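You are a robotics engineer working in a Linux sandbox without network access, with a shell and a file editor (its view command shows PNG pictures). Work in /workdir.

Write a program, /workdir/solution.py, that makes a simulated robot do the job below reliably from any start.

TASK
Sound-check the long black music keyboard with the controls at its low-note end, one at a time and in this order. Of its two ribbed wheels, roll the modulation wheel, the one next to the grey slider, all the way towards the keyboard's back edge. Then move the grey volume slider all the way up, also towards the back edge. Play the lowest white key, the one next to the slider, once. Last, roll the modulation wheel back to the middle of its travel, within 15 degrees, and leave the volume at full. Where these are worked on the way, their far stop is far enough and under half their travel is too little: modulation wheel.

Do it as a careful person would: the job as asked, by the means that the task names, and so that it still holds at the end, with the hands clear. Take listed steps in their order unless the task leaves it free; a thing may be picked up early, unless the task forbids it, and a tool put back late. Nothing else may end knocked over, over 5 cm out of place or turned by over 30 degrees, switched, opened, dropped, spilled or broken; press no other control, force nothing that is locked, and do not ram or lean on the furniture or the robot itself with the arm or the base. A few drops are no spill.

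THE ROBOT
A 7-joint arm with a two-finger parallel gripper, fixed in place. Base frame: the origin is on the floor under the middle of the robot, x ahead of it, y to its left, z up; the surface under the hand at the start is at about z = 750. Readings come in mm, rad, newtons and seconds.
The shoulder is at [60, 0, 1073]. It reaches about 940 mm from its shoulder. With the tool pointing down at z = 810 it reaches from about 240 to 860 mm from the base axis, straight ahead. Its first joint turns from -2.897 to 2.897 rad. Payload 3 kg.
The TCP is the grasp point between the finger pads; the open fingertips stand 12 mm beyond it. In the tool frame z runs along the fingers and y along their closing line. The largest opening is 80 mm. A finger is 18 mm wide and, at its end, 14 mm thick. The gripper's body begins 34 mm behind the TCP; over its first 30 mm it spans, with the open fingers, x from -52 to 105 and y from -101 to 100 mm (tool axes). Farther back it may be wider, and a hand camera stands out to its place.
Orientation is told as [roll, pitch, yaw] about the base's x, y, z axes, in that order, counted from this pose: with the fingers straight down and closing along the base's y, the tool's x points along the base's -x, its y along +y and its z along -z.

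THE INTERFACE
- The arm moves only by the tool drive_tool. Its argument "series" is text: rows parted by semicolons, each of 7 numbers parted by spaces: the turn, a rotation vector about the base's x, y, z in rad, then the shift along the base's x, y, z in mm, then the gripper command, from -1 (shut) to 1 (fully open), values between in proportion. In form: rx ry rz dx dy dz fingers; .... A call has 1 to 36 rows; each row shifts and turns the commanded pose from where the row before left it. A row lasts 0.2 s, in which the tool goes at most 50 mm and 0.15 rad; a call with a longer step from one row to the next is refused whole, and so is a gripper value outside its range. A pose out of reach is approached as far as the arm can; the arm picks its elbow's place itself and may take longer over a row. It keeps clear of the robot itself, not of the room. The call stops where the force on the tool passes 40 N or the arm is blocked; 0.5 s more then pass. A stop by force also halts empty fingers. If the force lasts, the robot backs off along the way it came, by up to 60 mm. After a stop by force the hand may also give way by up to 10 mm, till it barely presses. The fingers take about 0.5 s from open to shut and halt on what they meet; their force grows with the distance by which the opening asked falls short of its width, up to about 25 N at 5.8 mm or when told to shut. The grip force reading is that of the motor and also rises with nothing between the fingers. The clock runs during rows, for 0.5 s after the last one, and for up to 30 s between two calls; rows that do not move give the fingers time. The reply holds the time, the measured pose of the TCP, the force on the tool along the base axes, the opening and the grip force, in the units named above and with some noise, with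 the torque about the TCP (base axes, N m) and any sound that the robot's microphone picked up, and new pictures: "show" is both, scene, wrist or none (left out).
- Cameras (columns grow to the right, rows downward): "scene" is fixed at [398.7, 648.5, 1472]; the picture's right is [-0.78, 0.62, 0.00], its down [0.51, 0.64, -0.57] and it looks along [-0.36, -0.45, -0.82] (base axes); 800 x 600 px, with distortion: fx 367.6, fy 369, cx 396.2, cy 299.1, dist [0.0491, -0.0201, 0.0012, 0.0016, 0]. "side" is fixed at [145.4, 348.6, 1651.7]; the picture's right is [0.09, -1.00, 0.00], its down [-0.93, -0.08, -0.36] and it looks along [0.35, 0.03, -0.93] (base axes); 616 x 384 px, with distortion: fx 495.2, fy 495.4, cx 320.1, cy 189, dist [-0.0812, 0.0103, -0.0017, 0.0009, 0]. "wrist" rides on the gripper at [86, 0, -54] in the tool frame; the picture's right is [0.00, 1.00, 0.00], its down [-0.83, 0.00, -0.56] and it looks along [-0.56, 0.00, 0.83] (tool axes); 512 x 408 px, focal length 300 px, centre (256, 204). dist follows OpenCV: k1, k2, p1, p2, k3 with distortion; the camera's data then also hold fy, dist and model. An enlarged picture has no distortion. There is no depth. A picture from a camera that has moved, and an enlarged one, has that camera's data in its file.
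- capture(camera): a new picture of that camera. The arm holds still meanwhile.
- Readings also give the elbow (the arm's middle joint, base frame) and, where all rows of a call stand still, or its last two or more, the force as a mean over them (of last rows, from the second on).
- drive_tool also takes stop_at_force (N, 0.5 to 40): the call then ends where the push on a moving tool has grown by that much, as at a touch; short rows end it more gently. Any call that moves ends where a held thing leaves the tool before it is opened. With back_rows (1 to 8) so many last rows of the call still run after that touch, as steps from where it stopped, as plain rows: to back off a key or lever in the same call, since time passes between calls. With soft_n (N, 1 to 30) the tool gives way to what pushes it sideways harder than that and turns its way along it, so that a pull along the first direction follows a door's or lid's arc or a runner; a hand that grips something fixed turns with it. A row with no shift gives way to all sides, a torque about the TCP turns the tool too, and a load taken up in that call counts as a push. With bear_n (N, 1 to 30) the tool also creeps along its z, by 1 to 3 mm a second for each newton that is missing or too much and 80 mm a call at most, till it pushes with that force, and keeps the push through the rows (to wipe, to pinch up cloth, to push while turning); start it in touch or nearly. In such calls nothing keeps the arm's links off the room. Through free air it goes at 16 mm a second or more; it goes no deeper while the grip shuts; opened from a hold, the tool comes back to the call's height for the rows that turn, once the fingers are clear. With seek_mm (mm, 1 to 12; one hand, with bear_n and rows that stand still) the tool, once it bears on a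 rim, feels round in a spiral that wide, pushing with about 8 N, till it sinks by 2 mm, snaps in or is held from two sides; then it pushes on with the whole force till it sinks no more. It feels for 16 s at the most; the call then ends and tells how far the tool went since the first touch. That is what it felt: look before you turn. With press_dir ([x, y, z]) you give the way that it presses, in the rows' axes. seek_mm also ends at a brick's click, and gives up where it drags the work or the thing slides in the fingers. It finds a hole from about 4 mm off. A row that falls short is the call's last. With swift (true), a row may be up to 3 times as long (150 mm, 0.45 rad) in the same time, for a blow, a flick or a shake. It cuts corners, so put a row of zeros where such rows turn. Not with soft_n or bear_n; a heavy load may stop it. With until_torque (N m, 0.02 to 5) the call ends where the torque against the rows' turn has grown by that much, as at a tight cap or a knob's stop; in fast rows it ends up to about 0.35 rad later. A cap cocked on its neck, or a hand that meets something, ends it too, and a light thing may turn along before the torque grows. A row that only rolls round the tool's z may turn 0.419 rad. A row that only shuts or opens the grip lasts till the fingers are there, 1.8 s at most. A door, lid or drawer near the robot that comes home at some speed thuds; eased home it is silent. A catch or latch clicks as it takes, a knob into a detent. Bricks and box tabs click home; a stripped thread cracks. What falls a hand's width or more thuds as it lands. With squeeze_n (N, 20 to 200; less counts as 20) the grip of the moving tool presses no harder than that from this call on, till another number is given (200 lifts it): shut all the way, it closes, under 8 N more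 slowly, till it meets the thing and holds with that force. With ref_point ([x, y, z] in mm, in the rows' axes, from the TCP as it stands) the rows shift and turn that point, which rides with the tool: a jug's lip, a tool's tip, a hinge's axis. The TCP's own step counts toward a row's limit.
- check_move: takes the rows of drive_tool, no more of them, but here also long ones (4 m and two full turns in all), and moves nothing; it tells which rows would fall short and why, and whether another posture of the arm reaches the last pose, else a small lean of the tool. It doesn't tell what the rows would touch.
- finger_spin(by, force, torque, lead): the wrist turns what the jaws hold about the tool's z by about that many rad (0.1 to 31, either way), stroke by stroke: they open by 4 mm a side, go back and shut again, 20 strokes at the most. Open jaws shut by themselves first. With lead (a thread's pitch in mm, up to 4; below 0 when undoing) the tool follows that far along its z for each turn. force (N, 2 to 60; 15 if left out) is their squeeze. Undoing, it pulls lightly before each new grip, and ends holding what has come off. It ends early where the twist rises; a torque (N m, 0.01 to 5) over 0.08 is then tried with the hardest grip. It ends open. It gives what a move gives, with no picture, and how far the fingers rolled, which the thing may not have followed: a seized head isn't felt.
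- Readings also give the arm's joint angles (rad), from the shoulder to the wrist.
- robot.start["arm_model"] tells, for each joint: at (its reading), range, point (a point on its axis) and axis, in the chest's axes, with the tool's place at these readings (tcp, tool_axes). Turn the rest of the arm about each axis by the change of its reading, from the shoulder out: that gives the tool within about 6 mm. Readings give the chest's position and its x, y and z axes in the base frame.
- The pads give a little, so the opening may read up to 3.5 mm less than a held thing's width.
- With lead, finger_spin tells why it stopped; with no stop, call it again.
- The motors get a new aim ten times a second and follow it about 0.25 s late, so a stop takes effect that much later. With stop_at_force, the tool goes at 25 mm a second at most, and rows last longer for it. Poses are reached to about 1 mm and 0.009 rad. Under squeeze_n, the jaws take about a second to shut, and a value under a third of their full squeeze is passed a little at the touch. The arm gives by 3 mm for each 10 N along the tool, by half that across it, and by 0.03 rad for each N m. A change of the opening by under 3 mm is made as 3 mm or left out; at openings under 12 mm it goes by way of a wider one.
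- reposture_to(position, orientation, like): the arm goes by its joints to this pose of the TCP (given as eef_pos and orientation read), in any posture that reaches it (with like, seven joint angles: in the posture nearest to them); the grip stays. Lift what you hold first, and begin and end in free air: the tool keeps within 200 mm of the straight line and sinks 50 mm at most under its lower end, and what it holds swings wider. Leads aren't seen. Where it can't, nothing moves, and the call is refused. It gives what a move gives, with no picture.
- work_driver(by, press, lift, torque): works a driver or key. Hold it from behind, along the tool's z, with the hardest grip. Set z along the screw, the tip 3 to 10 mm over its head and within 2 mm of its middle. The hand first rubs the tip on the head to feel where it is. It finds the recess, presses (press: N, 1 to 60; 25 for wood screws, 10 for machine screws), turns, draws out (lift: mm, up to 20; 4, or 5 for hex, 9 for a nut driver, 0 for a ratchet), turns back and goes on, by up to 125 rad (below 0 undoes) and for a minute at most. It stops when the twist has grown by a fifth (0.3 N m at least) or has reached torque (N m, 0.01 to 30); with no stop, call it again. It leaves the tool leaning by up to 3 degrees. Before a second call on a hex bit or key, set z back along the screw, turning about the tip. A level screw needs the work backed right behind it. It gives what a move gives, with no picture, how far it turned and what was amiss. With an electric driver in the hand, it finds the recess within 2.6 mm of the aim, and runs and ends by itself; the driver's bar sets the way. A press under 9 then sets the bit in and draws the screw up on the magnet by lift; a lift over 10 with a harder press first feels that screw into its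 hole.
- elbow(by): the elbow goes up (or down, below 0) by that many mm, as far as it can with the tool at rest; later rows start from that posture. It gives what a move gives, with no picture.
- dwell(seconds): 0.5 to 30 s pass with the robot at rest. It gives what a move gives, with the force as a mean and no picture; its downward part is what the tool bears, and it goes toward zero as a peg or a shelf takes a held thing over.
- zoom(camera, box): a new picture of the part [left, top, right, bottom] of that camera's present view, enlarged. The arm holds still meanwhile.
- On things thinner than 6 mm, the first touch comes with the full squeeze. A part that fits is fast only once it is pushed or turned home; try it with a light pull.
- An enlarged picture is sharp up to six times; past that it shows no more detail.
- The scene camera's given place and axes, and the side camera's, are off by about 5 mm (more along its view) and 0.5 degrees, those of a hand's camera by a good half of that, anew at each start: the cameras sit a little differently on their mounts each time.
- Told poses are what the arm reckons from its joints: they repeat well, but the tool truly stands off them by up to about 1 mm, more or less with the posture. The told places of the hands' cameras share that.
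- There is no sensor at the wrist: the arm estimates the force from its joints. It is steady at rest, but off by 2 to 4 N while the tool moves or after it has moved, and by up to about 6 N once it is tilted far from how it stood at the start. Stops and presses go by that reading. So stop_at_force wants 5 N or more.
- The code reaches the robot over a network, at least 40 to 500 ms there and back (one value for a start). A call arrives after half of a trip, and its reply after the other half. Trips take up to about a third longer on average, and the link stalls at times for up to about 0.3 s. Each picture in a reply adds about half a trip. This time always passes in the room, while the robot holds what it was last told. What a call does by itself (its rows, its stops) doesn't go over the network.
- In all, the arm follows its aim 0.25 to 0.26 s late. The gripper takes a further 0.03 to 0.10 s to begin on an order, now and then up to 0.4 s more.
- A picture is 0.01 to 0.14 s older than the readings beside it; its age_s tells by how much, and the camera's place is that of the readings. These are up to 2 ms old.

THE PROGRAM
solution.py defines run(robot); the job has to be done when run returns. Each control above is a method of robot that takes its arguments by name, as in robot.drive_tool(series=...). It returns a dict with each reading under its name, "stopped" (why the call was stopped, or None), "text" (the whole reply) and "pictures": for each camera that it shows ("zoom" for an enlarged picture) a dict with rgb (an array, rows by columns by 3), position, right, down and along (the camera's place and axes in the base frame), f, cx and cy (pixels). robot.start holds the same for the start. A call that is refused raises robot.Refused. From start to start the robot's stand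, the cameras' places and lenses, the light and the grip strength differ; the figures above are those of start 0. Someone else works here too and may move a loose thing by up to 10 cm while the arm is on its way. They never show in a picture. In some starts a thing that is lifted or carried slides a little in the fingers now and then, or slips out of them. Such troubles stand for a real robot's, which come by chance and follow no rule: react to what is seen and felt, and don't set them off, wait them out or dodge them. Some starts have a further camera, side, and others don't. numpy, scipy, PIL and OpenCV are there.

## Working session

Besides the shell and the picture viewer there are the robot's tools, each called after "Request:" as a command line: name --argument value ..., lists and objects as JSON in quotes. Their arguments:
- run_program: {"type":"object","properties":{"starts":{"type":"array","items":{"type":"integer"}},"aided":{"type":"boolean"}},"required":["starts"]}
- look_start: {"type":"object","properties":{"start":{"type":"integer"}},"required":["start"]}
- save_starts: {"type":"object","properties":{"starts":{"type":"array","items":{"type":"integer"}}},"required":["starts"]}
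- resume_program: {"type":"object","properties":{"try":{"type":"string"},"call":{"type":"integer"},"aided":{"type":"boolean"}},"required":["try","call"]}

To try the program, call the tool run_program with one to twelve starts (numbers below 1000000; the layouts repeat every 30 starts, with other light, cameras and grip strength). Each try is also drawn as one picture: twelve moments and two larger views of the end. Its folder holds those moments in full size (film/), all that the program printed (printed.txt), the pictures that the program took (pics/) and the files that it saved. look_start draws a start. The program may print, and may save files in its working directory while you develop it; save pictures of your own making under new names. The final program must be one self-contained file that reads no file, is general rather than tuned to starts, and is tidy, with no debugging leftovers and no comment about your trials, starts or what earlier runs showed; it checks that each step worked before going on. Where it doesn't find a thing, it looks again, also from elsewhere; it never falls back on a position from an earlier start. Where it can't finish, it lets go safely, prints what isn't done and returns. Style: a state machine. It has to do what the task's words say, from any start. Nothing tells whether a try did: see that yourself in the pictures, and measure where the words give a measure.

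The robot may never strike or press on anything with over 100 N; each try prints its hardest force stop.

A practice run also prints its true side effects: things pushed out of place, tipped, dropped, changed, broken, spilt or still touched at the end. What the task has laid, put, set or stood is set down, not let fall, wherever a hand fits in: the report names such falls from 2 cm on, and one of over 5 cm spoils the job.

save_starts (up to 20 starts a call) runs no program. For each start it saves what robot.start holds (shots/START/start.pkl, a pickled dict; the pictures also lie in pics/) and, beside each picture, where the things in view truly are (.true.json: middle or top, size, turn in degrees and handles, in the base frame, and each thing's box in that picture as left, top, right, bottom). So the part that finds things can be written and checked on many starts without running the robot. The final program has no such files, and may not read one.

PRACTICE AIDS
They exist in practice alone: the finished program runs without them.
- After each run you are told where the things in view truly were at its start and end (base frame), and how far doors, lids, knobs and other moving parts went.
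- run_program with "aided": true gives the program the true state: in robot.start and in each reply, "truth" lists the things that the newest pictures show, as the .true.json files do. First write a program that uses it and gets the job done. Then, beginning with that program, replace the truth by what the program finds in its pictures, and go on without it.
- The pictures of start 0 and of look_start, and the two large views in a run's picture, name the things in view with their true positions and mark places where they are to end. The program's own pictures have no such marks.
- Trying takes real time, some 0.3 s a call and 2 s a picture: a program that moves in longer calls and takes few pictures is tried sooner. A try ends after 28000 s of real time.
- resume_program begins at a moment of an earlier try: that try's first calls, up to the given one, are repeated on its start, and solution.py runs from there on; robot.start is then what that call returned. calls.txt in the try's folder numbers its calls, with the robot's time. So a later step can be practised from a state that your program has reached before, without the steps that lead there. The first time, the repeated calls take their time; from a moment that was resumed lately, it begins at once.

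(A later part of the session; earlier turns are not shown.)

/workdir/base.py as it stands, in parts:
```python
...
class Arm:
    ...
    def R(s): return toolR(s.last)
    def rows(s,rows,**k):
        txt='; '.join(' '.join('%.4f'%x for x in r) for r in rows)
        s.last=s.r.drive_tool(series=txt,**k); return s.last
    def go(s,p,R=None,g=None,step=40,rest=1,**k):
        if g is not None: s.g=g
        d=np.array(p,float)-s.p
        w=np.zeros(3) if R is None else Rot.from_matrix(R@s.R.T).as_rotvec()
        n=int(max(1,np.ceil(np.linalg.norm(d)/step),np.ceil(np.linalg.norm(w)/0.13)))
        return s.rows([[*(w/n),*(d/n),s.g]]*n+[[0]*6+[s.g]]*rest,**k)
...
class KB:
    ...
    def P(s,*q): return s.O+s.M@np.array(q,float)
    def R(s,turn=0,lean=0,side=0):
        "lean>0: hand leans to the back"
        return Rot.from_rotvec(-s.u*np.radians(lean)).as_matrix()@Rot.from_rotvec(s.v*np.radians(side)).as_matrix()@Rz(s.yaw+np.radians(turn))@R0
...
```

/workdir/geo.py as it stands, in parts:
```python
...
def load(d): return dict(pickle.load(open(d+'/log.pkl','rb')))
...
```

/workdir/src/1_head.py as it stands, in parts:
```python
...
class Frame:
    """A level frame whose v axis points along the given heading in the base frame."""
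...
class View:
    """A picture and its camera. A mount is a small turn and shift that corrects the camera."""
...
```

Request:
run_program --starts '[1,4,5,8,9,15]' --aided true

```text
start 1: the program ran to its end; ended at 131 s after 64 calls; force stops 0; side effects: none; picture: runs/005_start1/film.png
truly, at the start (base frame, mm): modulation wheel middle [531.0, 396.0, 790.0], turned to -0.0 degrees (shut 0.0, open 80.0); volume slider middle [553.0, 374.0, 813.0], slid to 22.0 (shut 0.0, open 44.0); first octave c key middle [583.0, 358.0, 799.0], turned to -0.0 degrees (shut 0.0, open 3.0); usb stick middle [346.0, 580.0, 754.0], turned 25.0 degrees; microphone receiver middle [423.0, 522.0, 754.0], turned 40.0 degrees; usb stick middle [365.0, 620.0, 754.0], turned 33.0 degrees; pitch wheel middle [509.0, 417.0, 790.0], turned to -0.0 degrees (shut -40.0, open 40.0); usb dock middle [297.0, 693.0, 764.0], turned -45.0 degrees; usb stick middle [412.0, 617.0, 754.0], turned 55.0 degrees
truly, at the end (base frame, mm): modulation wheel middle [531.0, 397.0, 790.0], turned to 36.1 degrees (shut 0.0, open 80.0); volume slider middle [567.0, 388.0, 813.0], slid to 41.5 (shut 0.0, open 44.0); first octave c key middle [583.0, 358.0, 799.0], turned to -0.0 degrees (shut 0.0, open 3.0); midi keyboard power switch middle [595.0, 418.0, 808.0], turned to 10.0 degrees (shut -10.0, open 10.0); octave up button middle [572.0, 440.0, 807.0], slid to -0.0 (shut 0.0, open 2.0); first octave c sharp key middle [614.0, 373.0, 804.0], turned to -0.0 degrees (shut 0.0, open 3.0); first octave d sharp key middle [635.0, 353.0, 804.0], turned to -0.0 degrees (shut 0.0, open 3.0); octave down button middle [551.0, 461.0, 807.0], slid to -0.0 (shut 0.0, open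 2.0); first octave d key middle [603.0, 341.0, 799.0], turned to -0.0 degrees (shut 0.0, open 3.0); first octave e key middle [621.0, 322.0, 799.0], turned to -0.0 degrees (shut 0.0, open 3.0); pitch wheel middle [509.0, 417.0, 790.0], turned to -0.0 degrees (shut -40.0, open 40.0); first octave f sharp key middle [665.0, 324.0, 804.0], turned to -0.0 degrees (shut 0.0, open 3.0); first octave f key middle [634.0, 307.0, 799.0], turned to -0.0 degrees (shut 0.0, open 3.0); first octave g key middle [654.0, 291.0, 799.0], turned to -0.0 degrees (shut 0.0, open 3.0); first octave g sharp key middle [685.0, 305.0, 804.0], turned to -0.0 degrees (shut 0.0, open 3.0); first octave a key middle [672.0, 273.0, 799.0], turned to -0.0 degrees (shut 0.0, open 3.0)
truly, parts that move: modulation wheel turns from 0 (shut) to 80 (open) degrees: -0 at the start, -0 to 80 on the way, 36.1 at the end; volume slider slides from 0 (shut) to 44 (open) mm: 22 at the start, 22 to 41.5 on the way, 41.5 at the end; first octave c key turns from 0 (shut) to 3 (open) degrees: -0 at the start, -0 to -0 on the way, -0 at the end; pitch wheel turns from -40 (shut) to 40 (open) degrees: -0 at the start, -0 to -0 on the way, -0 at the end; first octave c sharp key turns from 0 (shut) to 3 (open) degrees: -0 at the start, -0 to -0 on the way, -0 at the end; midi keyboard power switch turns from -10 (shut) to 10 (open) degrees: 10 at the start, 10 to 10 on the way, 10 at the end; first octave d key turns from 0 (shut) to 3 (open) degrees: -0 at the start, -0 to -0 on the way, -0 at the end; first octave d sharp key turns from 0 (shut) to 3 (open) degrees: -0 at the start, -0 to -0 on the way, -0 at the end
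coarse 0.87 0.78 [ 1.51 -1.78  0.  ]
single [-2.45 -0.88  7.17] True
cal [ 1.   -0.76 -0.98] 46.05221677098995 [0.06 0.1  0.19] [-2.85 -2.24  7.53] [True, True, True, True, True, True]
s0 -0.0
s1 56.9
s2 78.6
s3 36.1

start 4: the program ran to its end; ended at 145 s after 63 calls; force stops 0; side effects: none; picture: runs/005_start4/film.png
truly, at the start (base frame, mm): modulation wheel middle [530.0, 397.0, 790.0], turned to -0.0 degrees (shut 0.0, open 80.0); volume slider middle [553.0, 374.0, 813.0], slid to 22.0 (shut 0.0, open 44.0); first octave c key middle [583.0, 358.0, 799.0], turned to -0.0 degrees (shut 0.0, open 3.0); usb stick middle [346.0, 581.0, 754.0], turned 25.0 degrees
truly, at the end (base frame, mm): modulation wheel middle [531.0, 397.0, 790.0], turned to 41.1 degrees (shut 0.0, open 80.0); volume slider middle [567.0, 388.0, 813.0], slid to 41.9 (shut 0.0, open 44.0); first octave c key middle [583.0, 358.0, 799.0], turned to -0.0 degrees (shut 0.0, open 3.0); midi keyboard power switch middle [595.0, 418.0, 808.0], turned to 10.0 degrees (shut -10.0, open 10.0); octave up button middle [572.0, 440.0, 807.0], slid to -0.0 (shut 0.0, open 2.0); first octave c sharp key middle [614.0, 373.0, 804.0], turned to -0.0 degrees (shut 0.0, open 3.0); octave down button middle [551.0, 461.0, 807.0], slid to -0.0 (shut 0.0, open 2.0); first octave d sharp key middle [635.0, 353.0, 804.0], turned to -0.0 degrees (shut 0.0, open 3.0); first octave d key middle [603.0, 341.0, 799.0], turned to -0.0 degrees (shut 0.0, open 3.0); first octave e key middle [621.0, 322.0, 799.0], turned to -0.0 degrees (shut 0.0, open 3.0); pitch wheel middle [509.0, 418.0, 790.0], turned to -0.0 degrees (shut -40.0, open 40.0); first octave f sharp key middle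 [665.0, 324.0, 804.0], turned to -0.0 degrees (shut 0.0, open 3.0); first octave f key middle [634.0, 307.0, 799.0], turned to -0.0 degrees (shut 0.0, open 3.0); first octave g key middle [653.0, 291.0, 799.0], turned to -0.0 degrees (shut 0.0, open 3.0); first octave g sharp key middle [685.0, 305.0, 804.0], turned to -0.0 degrees (shut 0.0, open 3.0); first octave a key middle [672.0, 273.0, 799.0], turned to -0.0 degrees (shut 0.0, open 3.0)
truly, parts that move: modulation wheel turns from 0 (shut) to 80 (open) degrees: -0 at the start, -0 to 80 on the way, 41.1 at the end; volume slider slides from 0 (shut) to 44 (open) mm: 22 at the start, 22 to 41.9 on the way, 41.9 at the end; first octave c key turns from 0 (shut) to 3 (open) degrees: -0 at the start, -0 to -0 on the way, -0 at the end; first octave c sharp key turns from 0 (shut) to 3 (open) degrees: -0 at the start, -0 to -0 on the way, -0 at the end; midi keyboard power switch turns from -10 (shut) to 10 (open) degrees: 10 at the start, 10 to 10 on the way, 10 at the end; first octave d key turns from 0 (shut) to 3 (open) degrees: -0 at the start, -0 to -0 on the way, -0 at the end; octave up button slides from 0 (shut) to 2 (open) mm: -0 at the start, -0 to -0 on the way, -0 at the end; first octave d sharp key turns from 0 (shut) to 3 (open) degrees: -0 at the start, -0 to -0 on the way, -0 at the end
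coarse 0.88 0.79 [-0.73  0.01  0.  ]
single [-3.13 -0.67  1.52] True
cal [ 0.13  0.14 -0.43] 46.23767577564079 [ 0.03 -0.08  0.32] [-1.96  1.52  3.  ] [True, True, True, True, True, True]
s0 -0.0
s1 23.9
s2 80.0
s3 41.1

start 5: the program ran to its end; ended at 137 s after 63 calls; force stops 0; side effects: none; picture: runs/005_start5/film.png
truly, at the start (base frame, mm): modulation wheel middle [495.0, 432.0, 790.0], turned to -0.0 degrees (shut 0.0, open 80.0); volume slider middle [518.0, 409.0, 813.0], slid to 22.0 (shut 0.0, open 44.0); first octave c key middle [548.0, 393.0, 799.0], turned to -0.0 degrees (shut 0.0, open 3.0); second octave a key middle [758.0, 192.0, 799.0], turned to -0.0 degrees (shut 0.0, open 3.0); second octave g key middle [739.0, 210.0, 799.0], turned to -0.0 degrees (shut 0.0, open 3.0); second octave b key middle [775.0, 173.0, 799.0], turned to -0.0 degrees (shut 0.0, open 3.0); second octave f key middle [720.0, 226.0, 799.0], turned to -0.0 degrees (shut 0.0, open 3.0); third octave c key middle [790.0, 161.0, 799.0], turned to -0.0 degrees (shut 0.0, open 3.0); second octave e key middle [707.0, 241.0, 799.0], turned to -0.0 degrees (shut 0.0, open 3.0); third octave d key middle [810.0, 144.0, 799.0], turned to -0.0 degrees (shut 0.0, open 3.0); second octave d key middle [689.0, 260.0, 799.0], turned to -0.0 degrees (shut 0.0, open 3.0); third octave e key middle [828.0, 125.0, 799.0], turned to -0.0 degrees (shut 0.0, open 3.0); second octave c key middle [669.0, 277.0, 799.0], turned to -0.0 degrees (shut 0.0, open 3.0); third octave f key middle [841.0, 110.0, 799.0], turned to -0.0 degrees (shut 0.0, open 3.0); first octave b key middle [654.0, 289.0, 799.0], turned to -0.0 degrees (shut 0.0, open 3.0); second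 octave g sharp key middle [771.0, 224.0, 804.0], turned to -0.0 degrees (shut 0.0, open 3.0)
truly, at the end (base frame, mm): modulation wheel middle [495.0, 432.0, 790.0], turned to 40.4 degrees (shut 0.0, open 80.0); volume slider middle [529.0, 421.0, 813.0], slid to 38.9 (shut 0.0, open 44.0); first octave c key middle [548.0, 393.0, 799.0], turned to -0.0 degrees (shut 0.0, open 3.0); midi keyboard power switch middle [560.0, 453.0, 808.0], turned to 10.0 degrees (shut -10.0, open 10.0); octave up button middle [537.0, 475.0, 807.0], slid to -0.0 (shut 0.0, open 2.0); first octave c sharp key middle [579.0, 408.0, 804.0], turned to -0.0 degrees (shut 0.0, open 3.0); octave down button middle [515.0, 496.0, 807.0], slid to -0.0 (shut 0.0, open 2.0); first octave d sharp key middle [600.0, 388.0, 804.0], turned to -0.0 degrees (shut 0.0, open 3.0); first octave d key middle [568.0, 376.0, 799.0], turned to -0.0 degrees (shut 0.0, open 3.0); first octave e key middle [586.0, 357.0, 799.0], turned to -0.0 degrees (shut 0.0, open 3.0); pitch wheel middle [474.0, 453.0, 790.0], turned to -0.0 degrees (shut -40.0, open 40.0); first octave f sharp key middle [630.0, 359.0, 804.0], turned to -0.0 degrees (shut 0.0, open 3.0); first octave f key middle [599.0, 342.0, 799.0], turned to -0.0 degrees (shut 0.0, open 3.0); first octave g key middle [618.0, 326.0, 799.0], turned to -0.0 degrees (shut 0.0, open 3.0); first octave g sharp key middle [650.0, 340.0, 804.0], turned to -0.0 degrees (shut 0.0, open 3.0); first octave a key middle [637.0, 308.0, 799.0], turned to -0.0 degrees (shut 0.0, open 3.0)
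truly, parts that move: modulation wheel turns from 0 (shut) to 80 (open) degrees: -0 at the start, -0 to 79.9 on the way, 40.4 at the end; volume slider slides from 0 (shut) to 44 (open) mm: 22 at the start, 22 to 38.9 on the way, 38.9 at the end; first octave c key turns from 0 (shut) to 3 (open) degrees: -0 at the start, -0 to -0 on the way, -0 at the end; second octave a key turns from 0 (shut) to 3 (open) degrees: -0 at the start, -0 to -0 on the way, -0 at the end; second octave g key turns from 0 (shut) to 3 (open) degrees: -0 at the start, -0 to -0 on the way, -0 at the end; second octave b key turns from 0 (shut) to 3 (open) degrees: -0 at the start, -0 to -0 on the way, -0 at the end; second octave f key turns from 0 (shut) to 3 (open) degrees: -0 at the start, -0 to -0 on the way, -0 at the end; third octave c key turns from 0 (shut) to 3 (open) degrees: -0 at the start, -0 to -0 on the way, -0 at the end
coarse 0.89 0.82 [-0.25  0.54  0.  ]
single [-1.71 -1.86 -0.84] True
cal [-1.85 -0.67 -0.09] 46.17604414861684 [-0.25  0.36  0.18] [-0.87  0.23 -1.6 ] [True, True, True, True, True, True]
s0 -0.0
s1 23.2
s2 78.0
s3 40.4

start 8: the program ran to its end; ended at 151 s after 63 calls; force stops 0; side effects: none; picture: runs/005_start8/film.png
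truly, at the start (base frame, mm): modulation wheel middle [495.0, 432.0, 790.0], turned to -0.0 degrees (shut 0.0, open 80.0); volume slider middle [518.0, 409.0, 813.0], slid to 22.0 (shut 0.0, open 44.0); first octave c key middle [548.0, 393.0, 799.0], turned to -0.0 degrees (shut 0.0, open 3.0); first octave g key middle [618.0, 326.0, 799.0], turned to -0.0 degrees (shut 0.0, open 3.0); first octave f key middle [599.0, 342.0, 799.0], turned to -0.0 degrees (shut 0.0, open 3.0); first octave a key middle [637.0, 308.0, 799.0], turned to -0.0 degrees (shut 0.0, open 3.0); first octave b key middle [654.0, 289.0, 799.0], turned to -0.0 degrees (shut 0.0, open 3.0); first octave e key middle [586.0, 357.0, 799.0], turned to -0.0 degrees (shut 0.0, open 3.0); second octave c key middle [669.0, 277.0, 799.0], turned to -0.0 degrees (shut 0.0, open 3.0); first octave d key middle [568.0, 376.0, 799.0], turned to -0.0 degrees (shut 0.0, open 3.0); second octave d key middle [689.0, 260.0, 799.0], turned to -0.0 degrees (shut 0.0, open 3.0)
truly, at the end (base frame, mm): modulation wheel middle [496.0, 432.0, 790.0], turned to 45.7 degrees (shut 0.0, open 80.0); volume slider middle [531.0, 422.0, 813.0], slid to 40.8 (shut 0.0, open 44.0); first octave c key middle [548.0, 393.0, 799.0], turned to -0.0 degrees (shut 0.0, open 3.0); midi keyboard power switch middle [560.0, 453.0, 808.0], turned to 10.0 degrees (shut -10.0, open 10.0); octave up button middle [537.0, 475.0, 807.0], slid to -0.0 (shut 0.0, open 2.0); first octave c sharp key middle [579.0, 408.0, 804.0], turned to -0.0 degrees (shut 0.0, open 3.0); octave down button middle [515.0, 496.0, 807.0], slid to -0.0 (shut 0.0, open 2.0); first octave d sharp key middle [600.0, 388.0, 804.0], turned to -0.0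 degrees (shut 0.0, open 3.0); first octave d key middle [568.0, 376.0, 799.0], turned to -0.0 degrees (shut 0.0, open 3.0); first octave e key middle [586.0, 357.0, 799.0], turned to -0.0 degrees (shut 0.0, open 3.0); pitch wheel middle [474.0, 453.0, 790.0], turned to -0.0 degrees (shut -40.0, open 40.0); first octave f sharp key middle [630.0, 359.0, 804.0], turned to -0.0 degrees (shut 0.0, open 3.0); first octave f key middle [599.0, 342.0, 799.0], turned to -0.0 degrees (shut 0.0, open 3.0); first octave g key middle [618.0, 326.0, 799.0], turned to -0.0 degrees (shut 0.0, open 3.0); first octave g sharp key middle [650.0, 340.0, 804.0], turned to -0.0 degrees (shut 0.0, open 3.0); first octave a key middle [637.0, 308.0, 799.0], turned to -0.0 degrees (shut 0.0, open 3.0)
truly, parts that move: modulation wheel turns from 0 (shut) to 80 (open) degrees: -0 at the start, -0 to 80 on the way, 45.7 at the end; volume slider slides from 0 (shut) to 44 (open) mm: 22 at the start, 22 to 40.8 on the way, 40.8 at the end; first octave c key turns from 0 (shut) to 3 (open) degrees: -0 at the start, -0 to -0 on the way, -0 at the end; first octave g key turns from 0 (shut) to 3 (open) degrees: -0 at the start, -0 to -0 on the way, -0 at the end; first octave f key turns from 0 (shut) to 3 (open) degrees: -0 at the start, -0 to -0 on the way, -0 at the end; first octave a key turns from 0 (shut) to 3 (open) degrees: -0 at the start, -0 to -0 on the way, -0 at the end; first octave b key turns from 0 (shut) to 3 (open) degrees: -0 at the start, -0 to -0 on the way, -0 at the end; first octave e key turns from 0 (shut) to 3 (open) degrees: -0 at the start, -0 to -0 on the way, -0 at the end
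coarse 0.88 0.8 [0.48 2.49 0.  ]
single [ 1.75  4.96 -2.54] True
cal [-0.59  0.82  0.26] 46.35453918237627 [ 0.12 -0.15 -0.23] [-0.1  -1.72 -4.34] [True, True, True, True, True, True]
s0 -0.0
s1 31.4
s2 75.2
s3 45.7

start 9: the program crashed; ended at 118 s after 51 calls; force stops 1, the hardest at 40 N; side effects: none; picture: runs/005_start9/film.png
truly, at the start (base frame, mm): modulation wheel middle [460.0, 467.0, 790.0], turned to -0.0 degrees (shut 0.0, open 80.0); volume slider middle [482.0, 444.0, 813.0], slid to 22.0 (shut 0.0, open 44.0); first octave c key middle [513.0, 428.0, 799.0], turned to -0.0 degrees (shut 0.0, open 3.0); first octave b key middle [619.0, 325.0, 799.0], turned to -0.0 degrees (shut 0.0, open 3.0); second octave c key middle [634.0, 312.0, 799.0], turned to -0.0 degrees (shut 0.0, open 3.0); second octave d key middle [654.0, 295.0, 799.0], turned to -0.0 degrees (shut 0.0, open 3.0); second octave e key middle [672.0, 276.0, 799.0], turned to -0.0 degrees (shut 0.0, open 3.0); first octave a key middle [601.0, 343.0, 799.0], turned to -0.0 degrees (shut 0.0, open 3.0); second octave f key middle [685.0, 262.0, 799.0], turned to -0.0 degrees (shut 0.0, open 3.0); first octave g key middle [583.0, 361.0, 799.0], turned to -0.0 degrees (shut 0.0, open 3.0); second octave g key middle [704.0, 245.0, 799.0], turned to -0.0 degrees (shut 0.0, open 3.0); first octave f key middle [563.0, 378.0, 799.0], turned to -0.0 degrees (shut 0.0, open 3.0); second octave a key middle [723.0, 227.0, 799.0], turned to -0.0 degrees (shut 0.0, open 3.0); first octave e key middle [550.0, 392.0, 799.0], turned to -0.0 degrees (shut 0.0, open 3.0); second octave b key middle [740.0, 209.0, 799.0], turned to -0.0 degrees (shut 0.0, open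 3.0); second octave c sharp key middle [665.0, 328.0, 804.0], turned to -0.0 degrees (shut 0.0, open 3.0)
truly, at the end (base frame, mm): modulation wheel middle [460.0, 468.0, 790.0], turned to 79.5 degrees (shut 0.0, open 80.0); volume slider middle [496.0, 459.0, 813.0], slid to 41.7 (shut 0.0, open 44.0); first octave c key middle [513.0, 428.0, 799.0], turned to -0.0 degrees (shut 0.0, open 3.0); octave up button middle [502.0, 511.0, 807.0], slid to -0.0 (shut 0.0, open 2.0); octave down button middle [480.0, 531.0, 807.0], slid to -0.0 (shut 0.0, open 2.0); midi keyboard power switch middle [525.0, 488.0, 808.0], turned to 10.0 degrees (shut -10.0, open 10.0); pitch wheel middle [438.0, 488.0, 790.0], turned to -0.0 degrees (shut -40.0, open 40.0); first octave c sharp key middle [544.0, 444.0, 804.0], turned to -0.0 degrees (shut 0.0, open 3.0); first octave d key middle [532.0, 411.0, 799.0], turned to -0.0 degrees (shut 0.0, open 3.0); first octave d sharp key middle [564.0, 424.0, 804.0], turned to -0.0 degrees (shut 0.0, open 3.0); first octave e key middle [550.0, 392.0, 799.0], turned to -0.0 degrees (shut 0.0, open 3.0); first octave f key middle [563.0, 378.0, 799.0], turned to -0.0 degrees (shut 0.0, open 3.0); first octave f sharp key middle [595.0, 395.0, 804.0], turned to -0.0 degrees (shut 0.0, open 3.0); mini keyboard first c key middle [551.0, 617.0, 767.0], slid to -0.0 (shut 0.0, open 3.0); mini keyboard first d key middle [566.0, 609.0, 769.0], slid to -0.0 (shut 0.0, open 3.0); mini keyboard first e key middle [582.0, 600.0, 770.0], slid to -0.0 (shut 0.0, open 3.0)
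truly, parts that move: modulation wheel turns from 0 (shut) to 80 (open) degrees: -0 at the start, -0 to 80 on the way, 79.5 at the end; volume slider slides from 0 (shut) to 44 (open) mm: 22 at the start, 22 to 41.7 on the way, 41.7 at the end; first octave c key turns from 0 (shut) to 3 (open) degrees: -0 at the start, -0 to -0 on the way, -0 at the end; first octave b key turns from 0 (shut) to 3 (open) degrees: -0 at the start, -0 to -0 on the way, -0 at the end; second octave c key turns from 0 (shut) to 3 (open) degrees: -0 at the start, -0 to -0 on the way, -0 at the end; second octave d key turns from 0 (shut) to 3 (open) degrees: -0 at the start, -0 to -0 on the way, -0 at the end; second octave e key turns from 0 (shut) to 3 (open) degrees: -0 at the start, -0 to -0 on the way, -0 at the end; first octave a key turns from 0 (shut) to 3 (open) degrees: -0 at the start, -0 to -0 on the way, -0 at the end
coarse 0.88 0.81 [-0.9   2.38  0.  ]
single [ 1.07  5.23 -1.1 ] True
cal [ 1.21  0.02 -0.61] 46.21890881034089 [ 0.14 -0.23 -0.08] [-2.45 -2.18 -1.73] [True, True, True, True, True, True]
s0 -0.0
s1 68.3
s2 79.5
Traceback (most recent call last):
  File "solution.py", line 371, in run
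    roll(5.5+rng.uniform(-6,6),-1); look('s3')
    ~~~~^^^^^^^^^^^^^^^^^^^^^^^^^^
  File "solution.py", line 364, in roll
    arm.move(tip_pose(fr,(0,-28*side,50),0,side)); arm.follow([tip_pose(fr,(0,-28*side,20),0,side)],stride=6)
                                                   ~~~~~~~~~~^^^^^^^^^^^^^^^^^^^^^^^^^^^^^^^^^^^^^^^^^^^^^^^^
  File "solution.py", line 305, in follow
    raise Trouble(f"a move was stopped ({self.reading['stopped']})")
<run_path>.Trouble: a move was stopped (stopped in row 7: the force on the tool passed its limit at 40 N (the readings are from after the stop); the commanded pose is now the measured one)

start 15: the program ran to its end; ended at 141 s after 62 calls; force stops 0; side effects: none; picture: runs/005_start15/film.png
truly, at the start (base frame, mm): modulation wheel middle [530.0, 397.0, 790.0], turned to -0.0 degrees (shut 0.0, open 80.0); volume slider middle [553.0, 374.0, 813.0], slid to 22.0 (shut 0.0, open 44.0); first octave c key middle [583.0, 358.0, 799.0], turned to -0.0 degrees (shut 0.0, open 3.0); first octave b key middle [689.0, 254.0, 799.0], turned to -0.0 degrees (shut 0.0, open 3.0); second octave c key middle [704.0, 242.0, 799.0], turned to -0.0 degrees (shut 0.0, open 3.0); second octave d key middle [724.0, 225.0, 799.0], turned to -0.0 degrees (shut 0.0, open 3.0); first octave a key middle [672.0, 273.0, 799.0], turned to -0.0 degrees (shut 0.0, open 3.0); second octave e key middle [742.0, 206.0, 799.0], turned to -0.0 degrees (shut 0.0, open 3.0); first octave g key middle [653.0, 291.0, 799.0], turned to -0.0 degrees (shut 0.0, open 3.0); second octave f key middle [755.0, 191.0, 799.0], turned to -0.0 degrees (shut 0.0, open 3.0); first octave f key middle [634.0, 307.0, 799.0], turned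 to -0.0 degrees (shut 0.0, open 3.0); second octave g key middle [775.0, 175.0, 799.0], turned to -0.0 degrees (shut 0.0, open 3.0); first octave e key middle [621.0, 322.0, 799.0], turned to -0.0 degrees (shut 0.0, open 3.0); second octave c sharp key middle [735.0, 257.0, 804.0], turned to -0.0 degrees (shut 0.0, open 3.0); first octave a sharp key middle [705.0, 286.0, 804.0], turned to -0.0 degrees (shut 0.0, open 3.0); second octave a key middle [793.0, 157.0, 799.0], turned to -0.0 degrees (shut 0.0, open 3.0)
truly, at the end (base frame, mm): modulation wheel middle [531.0, 397.0, 790.0], turned to 45.3 degrees (shut 0.0, open 80.0); volume slider middle [567.0, 388.0, 813.0], slid to 42.2 (shut 0.0, open 44.0); first octave c key middle [583.0, 358.0, 799.0], turned to -0.0 degrees (shut 0.0, open 3.0); midi keyboard power switch middle [595.0, 418.0, 808.0], turned to 10.0 degrees (shut -10.0, open 10.0); first octave c sharp key middle [614.0, 373.0, 804.0], turned to -0.0 degrees (shut 0.0, open 3.0); octave up button middle [572.0, 440.0, 807.0], slid to -0.0 (shut 0.0, open 2.0); first octave d sharp key middle [635.0, 353.0, 804.0], turned to -0.0 degrees (shut 0.0, open 3.0); first octave d key middle [603.0, 341.0, 799.0], turned to -0.0 degrees (shut 0.0, open 3.0); octave down button middle [551.0, 461.0, 807.0], slid to -0.0 (shut 0.0, open 2.0); first octave e key middle [621.0, 322.0, 799.0], turned to -0.0 degrees (shut 0.0, open 3.0); pitch wheel middle [509.0, 418.0, 790.0], turned to -0.0 degrees (shut -40.0, open 40.0); first octave f sharp key middle [665.0, 324.0, 804.0], turned to -0.0 degrees (shut 0.0, open 3.0); first octave f key middle [634.0, 307.0, 799.0], turned to -0.0 degrees (shut 0.0, open 3.0); first octave g key middle [653.0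, 291.0, 799.0], turned to -0.0 degrees (shut 0.0, open 3.0); first octave g sharp key middle [685.0, 305.0, 804.0], turned to -0.0 degrees (shut 0.0, open 3.0); first octave a key middle [672.0, 273.0, 799.0], turned to -0.0 degrees (shut 0.0, open 3.0)
truly, parts that move: modulation wheel turns from 0 (shut) to 80 (open) degrees: -0 at the start, -0 to 79.7 on the way, 45.3 at the end; volume slider slides from 0 (shut) to 44 (open) mm: 22 at the start, 22 to 42.2 on the way, 42.2 at the end; first octave c key turns from 0 (shut) to 3 (open) degrees: -0 at the start, -0 to -0 on the way, -0 at the end; first octave b key turns from 0 (shut) to 3 (open) degrees: -0 at the start, -0 to -0 on the way, -0 at the end; second octave c key turns from 0 (shut) to 3 (open) degrees: -0 at the start, -0 to -0 on the way, -0 at the end; second octave d key turns from 0 (shut) to 3 (open) degrees: -0 at the start, -0 to -0 on the way, -0 at the end; first octave a key turns from 0 (shut) to 3 (open) degrees: -0 at the start, -0 to -0 on the way, -0 at the end; second octave e key turns from 0 (shut) to 3 (open) degrees: -0 at the start, -0 to -0 on the way, -0 at the end
coarse 0.88 0.81 [-0.66 -3.21  0.  ]
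single [0.83 0.1  0.7 ] True
cal [-0.15 -0.32 -0.85] 46.380224555505116 [ 0.55  0.29 -0.11] [-0.78  1.66  1.24] [True, True, True, True, True, True]
s0 -0.0
s1 61.0
s2 77.7
s3 45.3
```

View /workdir/runs/005_start9/film.png

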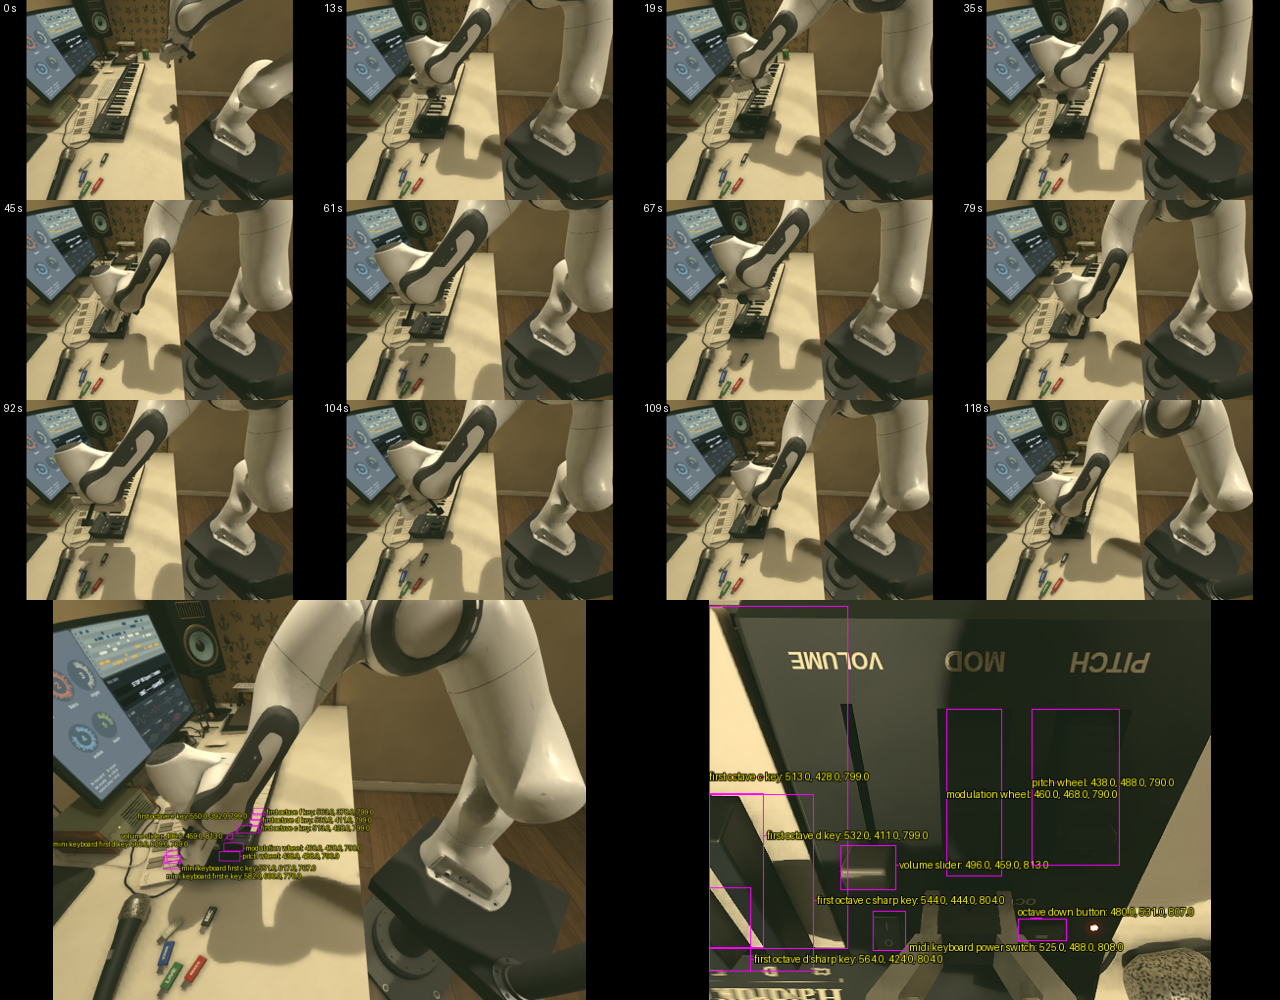

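```bash
cd /workdir; ls runs/005_start9/film; tail -8 runs/005_start9/calls.txt
```

```text
00_0s.png
01_13s.png
02_19s.png
03_35s.png
04_45s.png
05_61s.png
06_67s.png
07_79s.png
08_92s.png
09_104s.png
10_109s.png
11_118s.png
44 106.1 s drive_tool
45 106.3 s zoom
46 108.1 s drive_tool
47 109.2 s drive_tool
48 112.5 s drive_tool
49 114.1 s drive_tool
50 115.4 s drive_tool
51 117.4 s drive_tool
```

```bash
cd /workdir; cat base.py > solution.py; cat >> solution.py <<'E'
def run(robot):
    np.set_printoptions(precision=1,suppress=True)
    a=Arm(robot); a.g=-1; k=KB({'truth':[{'name':'modulation wheel','pivot':[460,467.3,790]}]})
    def rep(n,r):
        e=(a.p+a.R@np.array([9,0,12.])-k.O)@k.M
        print(n,'edge',e,'F',np.array(r['force'])@k.M,'T',np.array(r['ft_torque'])@k.M*10,r['stopped'],r['elbow'] if 'elbow' in r else '')
    rep('start',robot.start); print(robot.start['text'])
    r=a.rows([[0,0,0,0,0,-4,-1]]*6); rep('down',r)
    for i in range(12):
        r=a.rows([[0,0,0,0,0,-.45,-1]]*2); rep(i,r)
        if r['force'][2]>8 or r['stopped']: break
    r=a.rows([[0,0,0,0,0,10,-1]]*4)
E
```

```text
(no output)
```

Request:
resume_program --try "runs/005_start9" --call 50

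```text
start 9: the program ran to its end; ended at 128 s after 10 calls; force stops 0; side effects: none; picture: runs/006_start9/film.png
truly, at the start (base frame, mm): modulation wheel middle [460.0, 467.0, 790.0], turned to -0.0 degrees (shut 0.0, open 80.0); volume slider middle [482.0, 444.0, 813.0], slid to 22.0 (shut 0.0, open 44.0); first octave c key middle [513.0, 428.0, 799.0], turned to -0.0 degrees (shut 0.0, open 3.0); first octave b key middle [619.0, 325.0, 799.0], turned to -0.0 degrees (shut 0.0, open 3.0); second octave c key middle [634.0, 312.0, 799.0], turned to -0.0 degrees (shut 0.0, open 3.0); second octave d key middle [654.0, 295.0, 799.0], turned to -0.0 degrees (shut 0.0, open 3.0); second octave e key middle [672.0, 276.0, 799.0], turned to -0.0 degrees (shut 0.0, open 3.0); first octave a key middle [601.0, 343.0, 799.0], turned to -0.0 degrees (shut 0.0, open 3.0); second octave f key middle [685.0, 262.0, 799.0], turned to -0.0 degrees (shut 0.0, open 3.0); first octave g key middle [583.0, 361.0, 799.0], turned to -0.0 degrees (shut 0.0, open 3.0); second octave g key middle [704.0, 245.0, 799.0], turned to -0.0 degrees (shut 0.0, open 3.0); first octave f key middle [563.0, 378.0, 799.0], turned to -0.0 degrees (shut 0.0, open 3.0); second octave a key middle [723.0, 227.0, 799.0], turned to -0.0 degrees (shut 0.0, open 3.0); first octave e key middle [550.0, 392.0, 799.0], turned to -0.0 degrees (shut 0.0, open 3.0); second octave b key middle [740.0, 209.0, 799.0], turned to -0.0 degrees (shut 0.0, open 3.0); second octave c sharp key middle [665.0, 328.0, 804.0], turned to -0.0 degrees (shut 0.0, open 3.0)
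truly, at the end (base frame, mm): modulation wheel middle [460.0, 468.0, 790.0], turned to 79.5 degrees (shut 0.0, open 80.0); volume slider middle [496.0, 459.0, 813.0], slid to 41.7 (shut 0.0, open 44.0); first octave c key middle [513.0, 428.0, 799.0], turned to -0.0 degrees (shut 0.0, open 3.0); octave up button middle [502.0, 511.0, 807.0], slid to -0.0 (shut 0.0, open 2.0); midi keyboard power switch middle [525.0, 488.0, 808.0], turned to 10.0 degrees (shut -10.0, open 10.0); octave down button middle [480.0, 531.0, 807.0], slid to -0.0 (shut 0.0, open 2.0); pitch wheel middle [438.0, 488.0, 790.0], turned to -0.0 degrees (shut -40.0, open 40.0); first octave c sharp key middle [544.0, 444.0, 804.0], turned to -0.0 degrees (shut 0.0, open 3.0); first octave d key middle [532.0, 411.0, 799.0], turned to -0.0 degrees (shut 0.0, open 3.0); first octave d sharp key middle [564.0, 424.0, 804.0], turned to -0.0 degrees (shut 0.0, open 3.0); first octave e key middle [550.0, 392.0, 799.0], turned to -0.0 degrees (shut 0.0, open 3.0); first octave f key middle [563.0, 378.0, 799.0], turned to -0.0 degrees (shut 0.0, open 3.0); first octave f sharp key middle [595.0, 395.0, 804.0], turned to -0.0 degrees (shut 0.0, open 3.0); mini keyboard first c key middle [551.0, 617.0, 767.0], slid to -0.0 (shut 0.0, open 3.0); mini keyboard first d key middle [566.0, 609.0, 769.0], slid to -0.0 (shut 0.0, open 3.0); mini keyboard first e key middle [582.0, 600.0, 770.0], slid to -0.0 (shut 0.0, open 3.0)
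truly, parts that move: modulation wheel turns from 0 (shut) to 80 (open) degrees: -0 at the start, -0 to 80 on the way, 79.5 at the end; volume slider slides from 0 (shut) to 44 (open) mm: 22 at the start, 22 to 41.7 on the way, 41.7 at the end; first octave c key turns from 0 (shut) to 3 (open) degrees: -0 at the start, -0 to -0 on the way, -0 at the end; first octave b key turns from 0 (shut) to 3 (open) degrees: -0 at the start, -0 to -0 on the way, -0 at the end; second octave c key turns from 0 (shut) to 3 (open) degrees: -0 at the start, -0 to -0 on the way, -0 at the end; second octave d key turns from 0 (shut) to 3 (open) degrees: -0 at the start, -0 to -0 on the way, -0 at the end; second octave e key turns from 0 (shut) to 3 (open) degrees: -0 at the start, -0 to -0 on the way, -0 at the end; first octave a key turns from 0 (shut) to 3 (open) degrees: -0 at the start, -0 to -0 on the way, -0 at the end
start edge [ 0.8 28.3 48.8] F [ 1.6  0.8 -0.5] T [ 0.2  1.  -0.4] None [259.2, 152.7, 1282.1]
t: 115.4
eef_pos: [486.4, 493.7, 850.8]
orientation: [-0.002, 0.002, 0.811]
force: [1.7, -0.5, -0.5]
ft_torque: [0.08, 0.06, -0.04]
grip_width: 0.0
finger_force: 31.7
joint angles: [0.545, 0.632, 0.342, 1.801, -0.293, 0.763, 0.23]
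elbow: [259.2, 152.7, 1282.1]
joints allow a turn about the tool's z of: [2.443, -4.189]
chest position: [0.1, 0.1, 1072.9]
chest axes: [[1.0, 0.0001, 0.0], [-0.0001, 1.0, 0.0], [0.0, 0.0, 1.0]]
down edge [ 1.6 29.  25. ] F [ 2.2 -0.8  1.8] T [1.3 1.4 1.5] None [266.0, 159.2, 1271.1]
0 edge [ 1.8 28.7 24.1] F [ 1.9 -0.5  1.9] T [1.1 0.7 1.5] None [265.9, 159.1, 1269.9]
1 edge [ 0.7 28.6 23. ] F [2.5 0.2 1.4] T [0.7 1.8 1.1] None [266.0, 159.9, 1269.8]
2 edge [ 0.9 28.7 22.1] F [2.1 0.  1. ] T [0.8 0.9 1.6] None [265.8, 160.0, 1268.9]
3 edge [ 0.7 28.6 21.3] F [ 1.9 -0.8  0.9] T [1.5 1.2 1.6] None [267.0, 160.1, 1269.0]
4 edge [ 0.7 28.6 21.3] F [ 2.  -1.7  3.2] T [1.6 1.4 1.7] None [267.0, 160.1, 1269.0]
5 edge [ 0.7 28.6 21.2] F [ 2.3 -2.4  5.2] T [1.5 1.6 1.7] None [267.0, 160.1, 1269.0]
6 edge [ 0.7 28.6 21.2] F [ 2.3 -3.4  7.2] T [1.7 1.6 1.5] None [267.0, 160.1, 1269.0]
7 edge [ 0.7 28.6 21.2] F [ 2.3 -4.4  9.3] T [1.8 1.6 1.5] None [267.0, 160.1, 1269.0]
```

```bash
cd /workdir; cat base.py > solution.py; cat >> solution.py <<'E'
def run(robot):
    np.set_printoptions(precision=1,suppress=True)
    a=Arm(robot); a.g=-1; k=KB({'truth':[{'name':'modulation wheel','pivot':[460,467.3,790]}]})
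    def tip(u,v,z,lean,x,turn=0):
        R=k.R(turn,lean); return k.P(u,v,z)-R@np.array([x,0,12.]),R
    for (u,v,lean,x,z0) in [(0,28,0,9,25),(0,32,0,9,25),(0,26,-15,9,25),(0,28,-15,9,25),(0,34,-15,9,25),(0,42,-15,9,25),(0,-28,0,-9,24),(0,-28,15,-9,24),(0,-40,15,-9,24),(32,-28,0,-9,24),(32,-10,0,-9,24),(32,8,0,-9,24),(32,8,15,-9,24)]:
        a.go(*tip(u,v,45,lean,x)); a.go(*tip(u,v,z0,lean,x),step=4)
        r=a.rows([[0,0,0,0,0,-.6,-1]]*22,stop_at_force=5)
        e=(a.p+a.R@np.array([x,0,12.])-k.O)@k.M
        print((u,v,lean),'edge',e,'F',np.array(r['force'])@k.M,(r['stopped'] or '')[:90])
        a.rows([[0,0,0,0,0,10,-1]]*3)
E
```

```text
(no output)
```

Request:
resume_program --try "runs/005_start9" --call 50

```text
start 9: the program ran to its end; ended at 222 s after 52 calls; force stops 0; side effects: none; picture: runs/007_start9/film.png
truly, at the start (base frame, mm): modulation wheel middle [460.0, 467.0, 790.0], turned to -0.0 degrees (shut 0.0, open 80.0); volume slider middle [482.0, 444.0, 813.0], slid to 22.0 (shut 0.0, open 44.0); first octave c key middle [513.0, 428.0, 799.0], turned to -0.0 degrees (shut 0.0, open 3.0); first octave b key middle [619.0, 325.0, 799.0], turned to -0.0 degrees (shut 0.0, open 3.0); second octave c key middle [634.0, 312.0, 799.0], turned to -0.0 degrees (shut 0.0, open 3.0); second octave d key middle [654.0, 295.0, 799.0], turned to -0.0 degrees (shut 0.0, open 3.0); second octave e key middle [672.0, 276.0, 799.0], turned to -0.0 degrees (shut 0.0, open 3.0); first octave a key middle [601.0, 343.0, 799.0], turned to -0.0 degrees (shut 0.0, open 3.0); second octave f key middle [685.0, 262.0, 799.0], turned to -0.0 degrees (shut 0.0, open 3.0); first octave g key middle [583.0, 361.0, 799.0], turned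 to -0.0 degrees (shut 0.0, open 3.0); second octave g key middle [704.0, 245.0, 799.0], turned to -0.0 degrees (shut 0.0, open 3.0); first octave f key middle [563.0, 378.0, 799.0], turned to -0.0 degrees (shut 0.0, open 3.0); second octave a key middle [723.0, 227.0, 799.0], turned to -0.0 degrees (shut 0.0, open 3.0); first octave e key middle [550.0, 392.0, 799.0], turned to -0.0 degrees (shut 0.0, open 3.0); second octave b key middle [740.0, 209.0, 799.0], turned to -0.0 degrees (shut 0.0, open 3.0); second octave c sharp key middle [665.0, 328.0, 804.0], turned to -0.0 degrees (shut 0.0, open 3.0)
truly, at the end (base frame, mm): modulation wheel middle [460.0, 468.0, 790.0], turned to 79.5 degrees (shut 0.0, open 80.0); volume slider middle [496.0, 459.0, 813.0], slid to 41.7 (shut 0.0, open 44.0); first octave c key middle [513.0, 428.0, 799.0], turned to -0.0 degrees (shut 0.0, open 3.0); midi keyboard power switch middle [525.0, 488.0, 808.0], turned to 10.0 degrees (shut -10.0, open 10.0); first octave c sharp key middle [544.0, 444.0, 804.0], turned to -0.0 degrees (shut 0.0, open 3.0); octave up button middle [502.0, 511.0, 807.0], slid to -0.0 (shut 0.0, open 2.0); first octave d key middle [532.0, 411.0, 799.0], turned to -0.0 degrees (shut 0.0, open 3.0); pitch wheel middle [438.0, 488.0, 790.0], turned to -0.0 degrees (shut -40.0, open 40.0); octave down button middle [480.0, 531.0, 807.0], slid to -0.0 (shut 0.0, open 2.0); first octave d sharp key middle [564.0, 424.0, 804.0], turned to -0.0 degrees (shut 0.0, open 3.0); first octave e key middle [550.0, 392.0, 799.0], turned to -0.0 degrees (shut 0.0, open 3.0); first octave f key middle [563.0, 378.0, 799.0], turned to -0.0 degrees (shut 0.0, open 3.0); first octave f sharp key middle [595.0, 395.0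, 804.0], turned to -0.0 degrees (shut 0.0, open 3.0); first octave g key middle [583.0, 361.0, 799.0], turned to -0.0 degrees (shut 0.0, open 3.0); first octave g sharp key middle [615.0, 376.0, 804.0], turned to -0.0 degrees (shut 0.0, open 3.0); first octave a key middle [601.0, 343.0, 799.0], turned to -0.0 degrees (shut 0.0, open 3.0)
truly, parts that move: modulation wheel turns from 0 (shut) to 80 (open) degrees: -0 at the start, -0 to 79.5 on the way, 79.5 at the end; volume slider slides from 0 (shut) to 44 (open) mm: 22 at the start, 22 to 41.7 on the way, 41.7 at the end; first octave c key turns from 0 (shut) to 3 (open) degrees: -0 at the start, -0 to -0 on the way, -0 at the end; first octave b key turns from 0 (shut) to 3 (open) degrees: -0 at the start, -0 to -0 on the way, -0 at the end; second octave c key turns from 0 (shut) to 3 (open) degrees: -0 at the start, -0 to -0 on the way, -0 at the end; second octave d key turns from 0 (shut) to 3 (open) degrees: -0 at the start, -0 to -0 on the way, -0 at the end; second octave e key turns from 0 (shut) to 3 (open) degrees: -0 at the start, -0 to -0 on the way, -0 at the end; first octave a key turns from 0 (shut) to 3 (open) degrees: -0 at the start, -0 to -0 on the way, -0 at the end
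(0, 28, 0) edge [ 0.9 27.5 21.1] F [1.6 0.7 2.7] stopped in row 10: the force on the tool changed by as much as was asked; the commanded po
(0, 32, 0) edge [ 0.3 31.3 21.7] F [0.7 1.7 0.7] stopped in row 11: the force on the tool changed by as much as was asked; the commanded po
(0, 26, -15) edge [-0.  25.1 19.7] F [2.1 1.3 0.7] stopped in row 13: the force on the tool changed by as much as was asked; the commanded po
(0, 28, -15) edge [ 0.  27.3 19.7] F [ 0.5 -0.5  0.4] stopped in row 13: the force on the tool changed by as much as was asked; the commanded po
(0, 34, -15) edge [ 0.2 34.  20.2] F [-1.   1.5  1.9] stopped in row 11: the force on the tool changed by as much as was asked; the commanded po
(0, 42, -15) edge [-0.3 41.7 20.8] F [-0.5 -0.2  0.8] stopped in row 11: the force on the tool changed by as much as was asked; the commanded po
(0, -28, 0) edge [ -0.1 -27.8  15.7] F [0.7 2.6 0.8] stopped in row 18: the force on the tool changed by as much as was asked; the commanded po
(0, -28, 15) edge [  0.3 -28.3  15.8] F [0.6 1.4 2.8] stopped in row 18: the force on the tool changed by as much as was asked; the commanded po
(0, -40, 15) edge [  0.4 -40.7  14.6] F [-0.2  1.8  1.6] stopped in row 21: the force on the tool changed by as much as was asked; the commanded po
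(32, -28, 0) edge [ 31.4 -28.   15.5] F [ 1.3 -0.5  1.4] stopped in row 18: the force on the tool changed by as much as was asked; the commanded po
(32, -10, 0) edge [31.8 -9.1 16.9] F [2.3 1.1 1.2] stopped in row 14: the force on the tool changed by as much as was asked; the commanded po
(32, 8, 0) edge [31.8  8.  18.4] F [0.2 2.  0.9] stopped in row 14: the force on the tool changed by as much as was asked; the commanded po
(32, 8, 15) edge [31.5  8.6 18.3] F [1.7 1.2 1.9] stopped in row 14: the force on the tool changed by as much as was asked; the commanded po
```

```bash
cd /workdir; cat > wheeldata.py <<'E'
exec(open('src/1_head.py').read())
import pickle,glob
def items(pat='runs/005_start*'):
    for d in sorted(glob.glob(pat)):
        try: L=pickle.load(open(d+'/log.pkl','rb'))
        except FileNotFoundError: continue
        for n,r in L:
            if 'angle' in r and 'zoom' in r['pictures']:
                yield d.split('start')[1],n,View(r['pictures']['zoom'],r['mount']),Frame(*r['frame']),r['angle']-40,r['slider']
E
python3 -c "
from wheeldata import *
rows={}
for s,n,v,fr,a,sl in items():
    if n[:2] not in('s2','s3'): continue
    g=np.log(v.grey+5); c=g[100:300,130:380]; lo,hi=np.percentile(c,[0.5,99]); im=np.clip((g-lo)/(hi-lo)*255,0,255).astype(np.uint8)[60:350,100:412]
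    im=cv2.resize(im,(160,149),interpolation=cv2.INTER_AREA); cv2.putText(im,f'{s} {n} {int(np.median(v.grey))}',(2,12),0,.4,255)
    rows.setdefault(s,[]).append(im)
cv2.imwrite('v/a.png',np.vstack([np.hstack(r) for r in rows.values()]))
"
```

```text
(no output)
```

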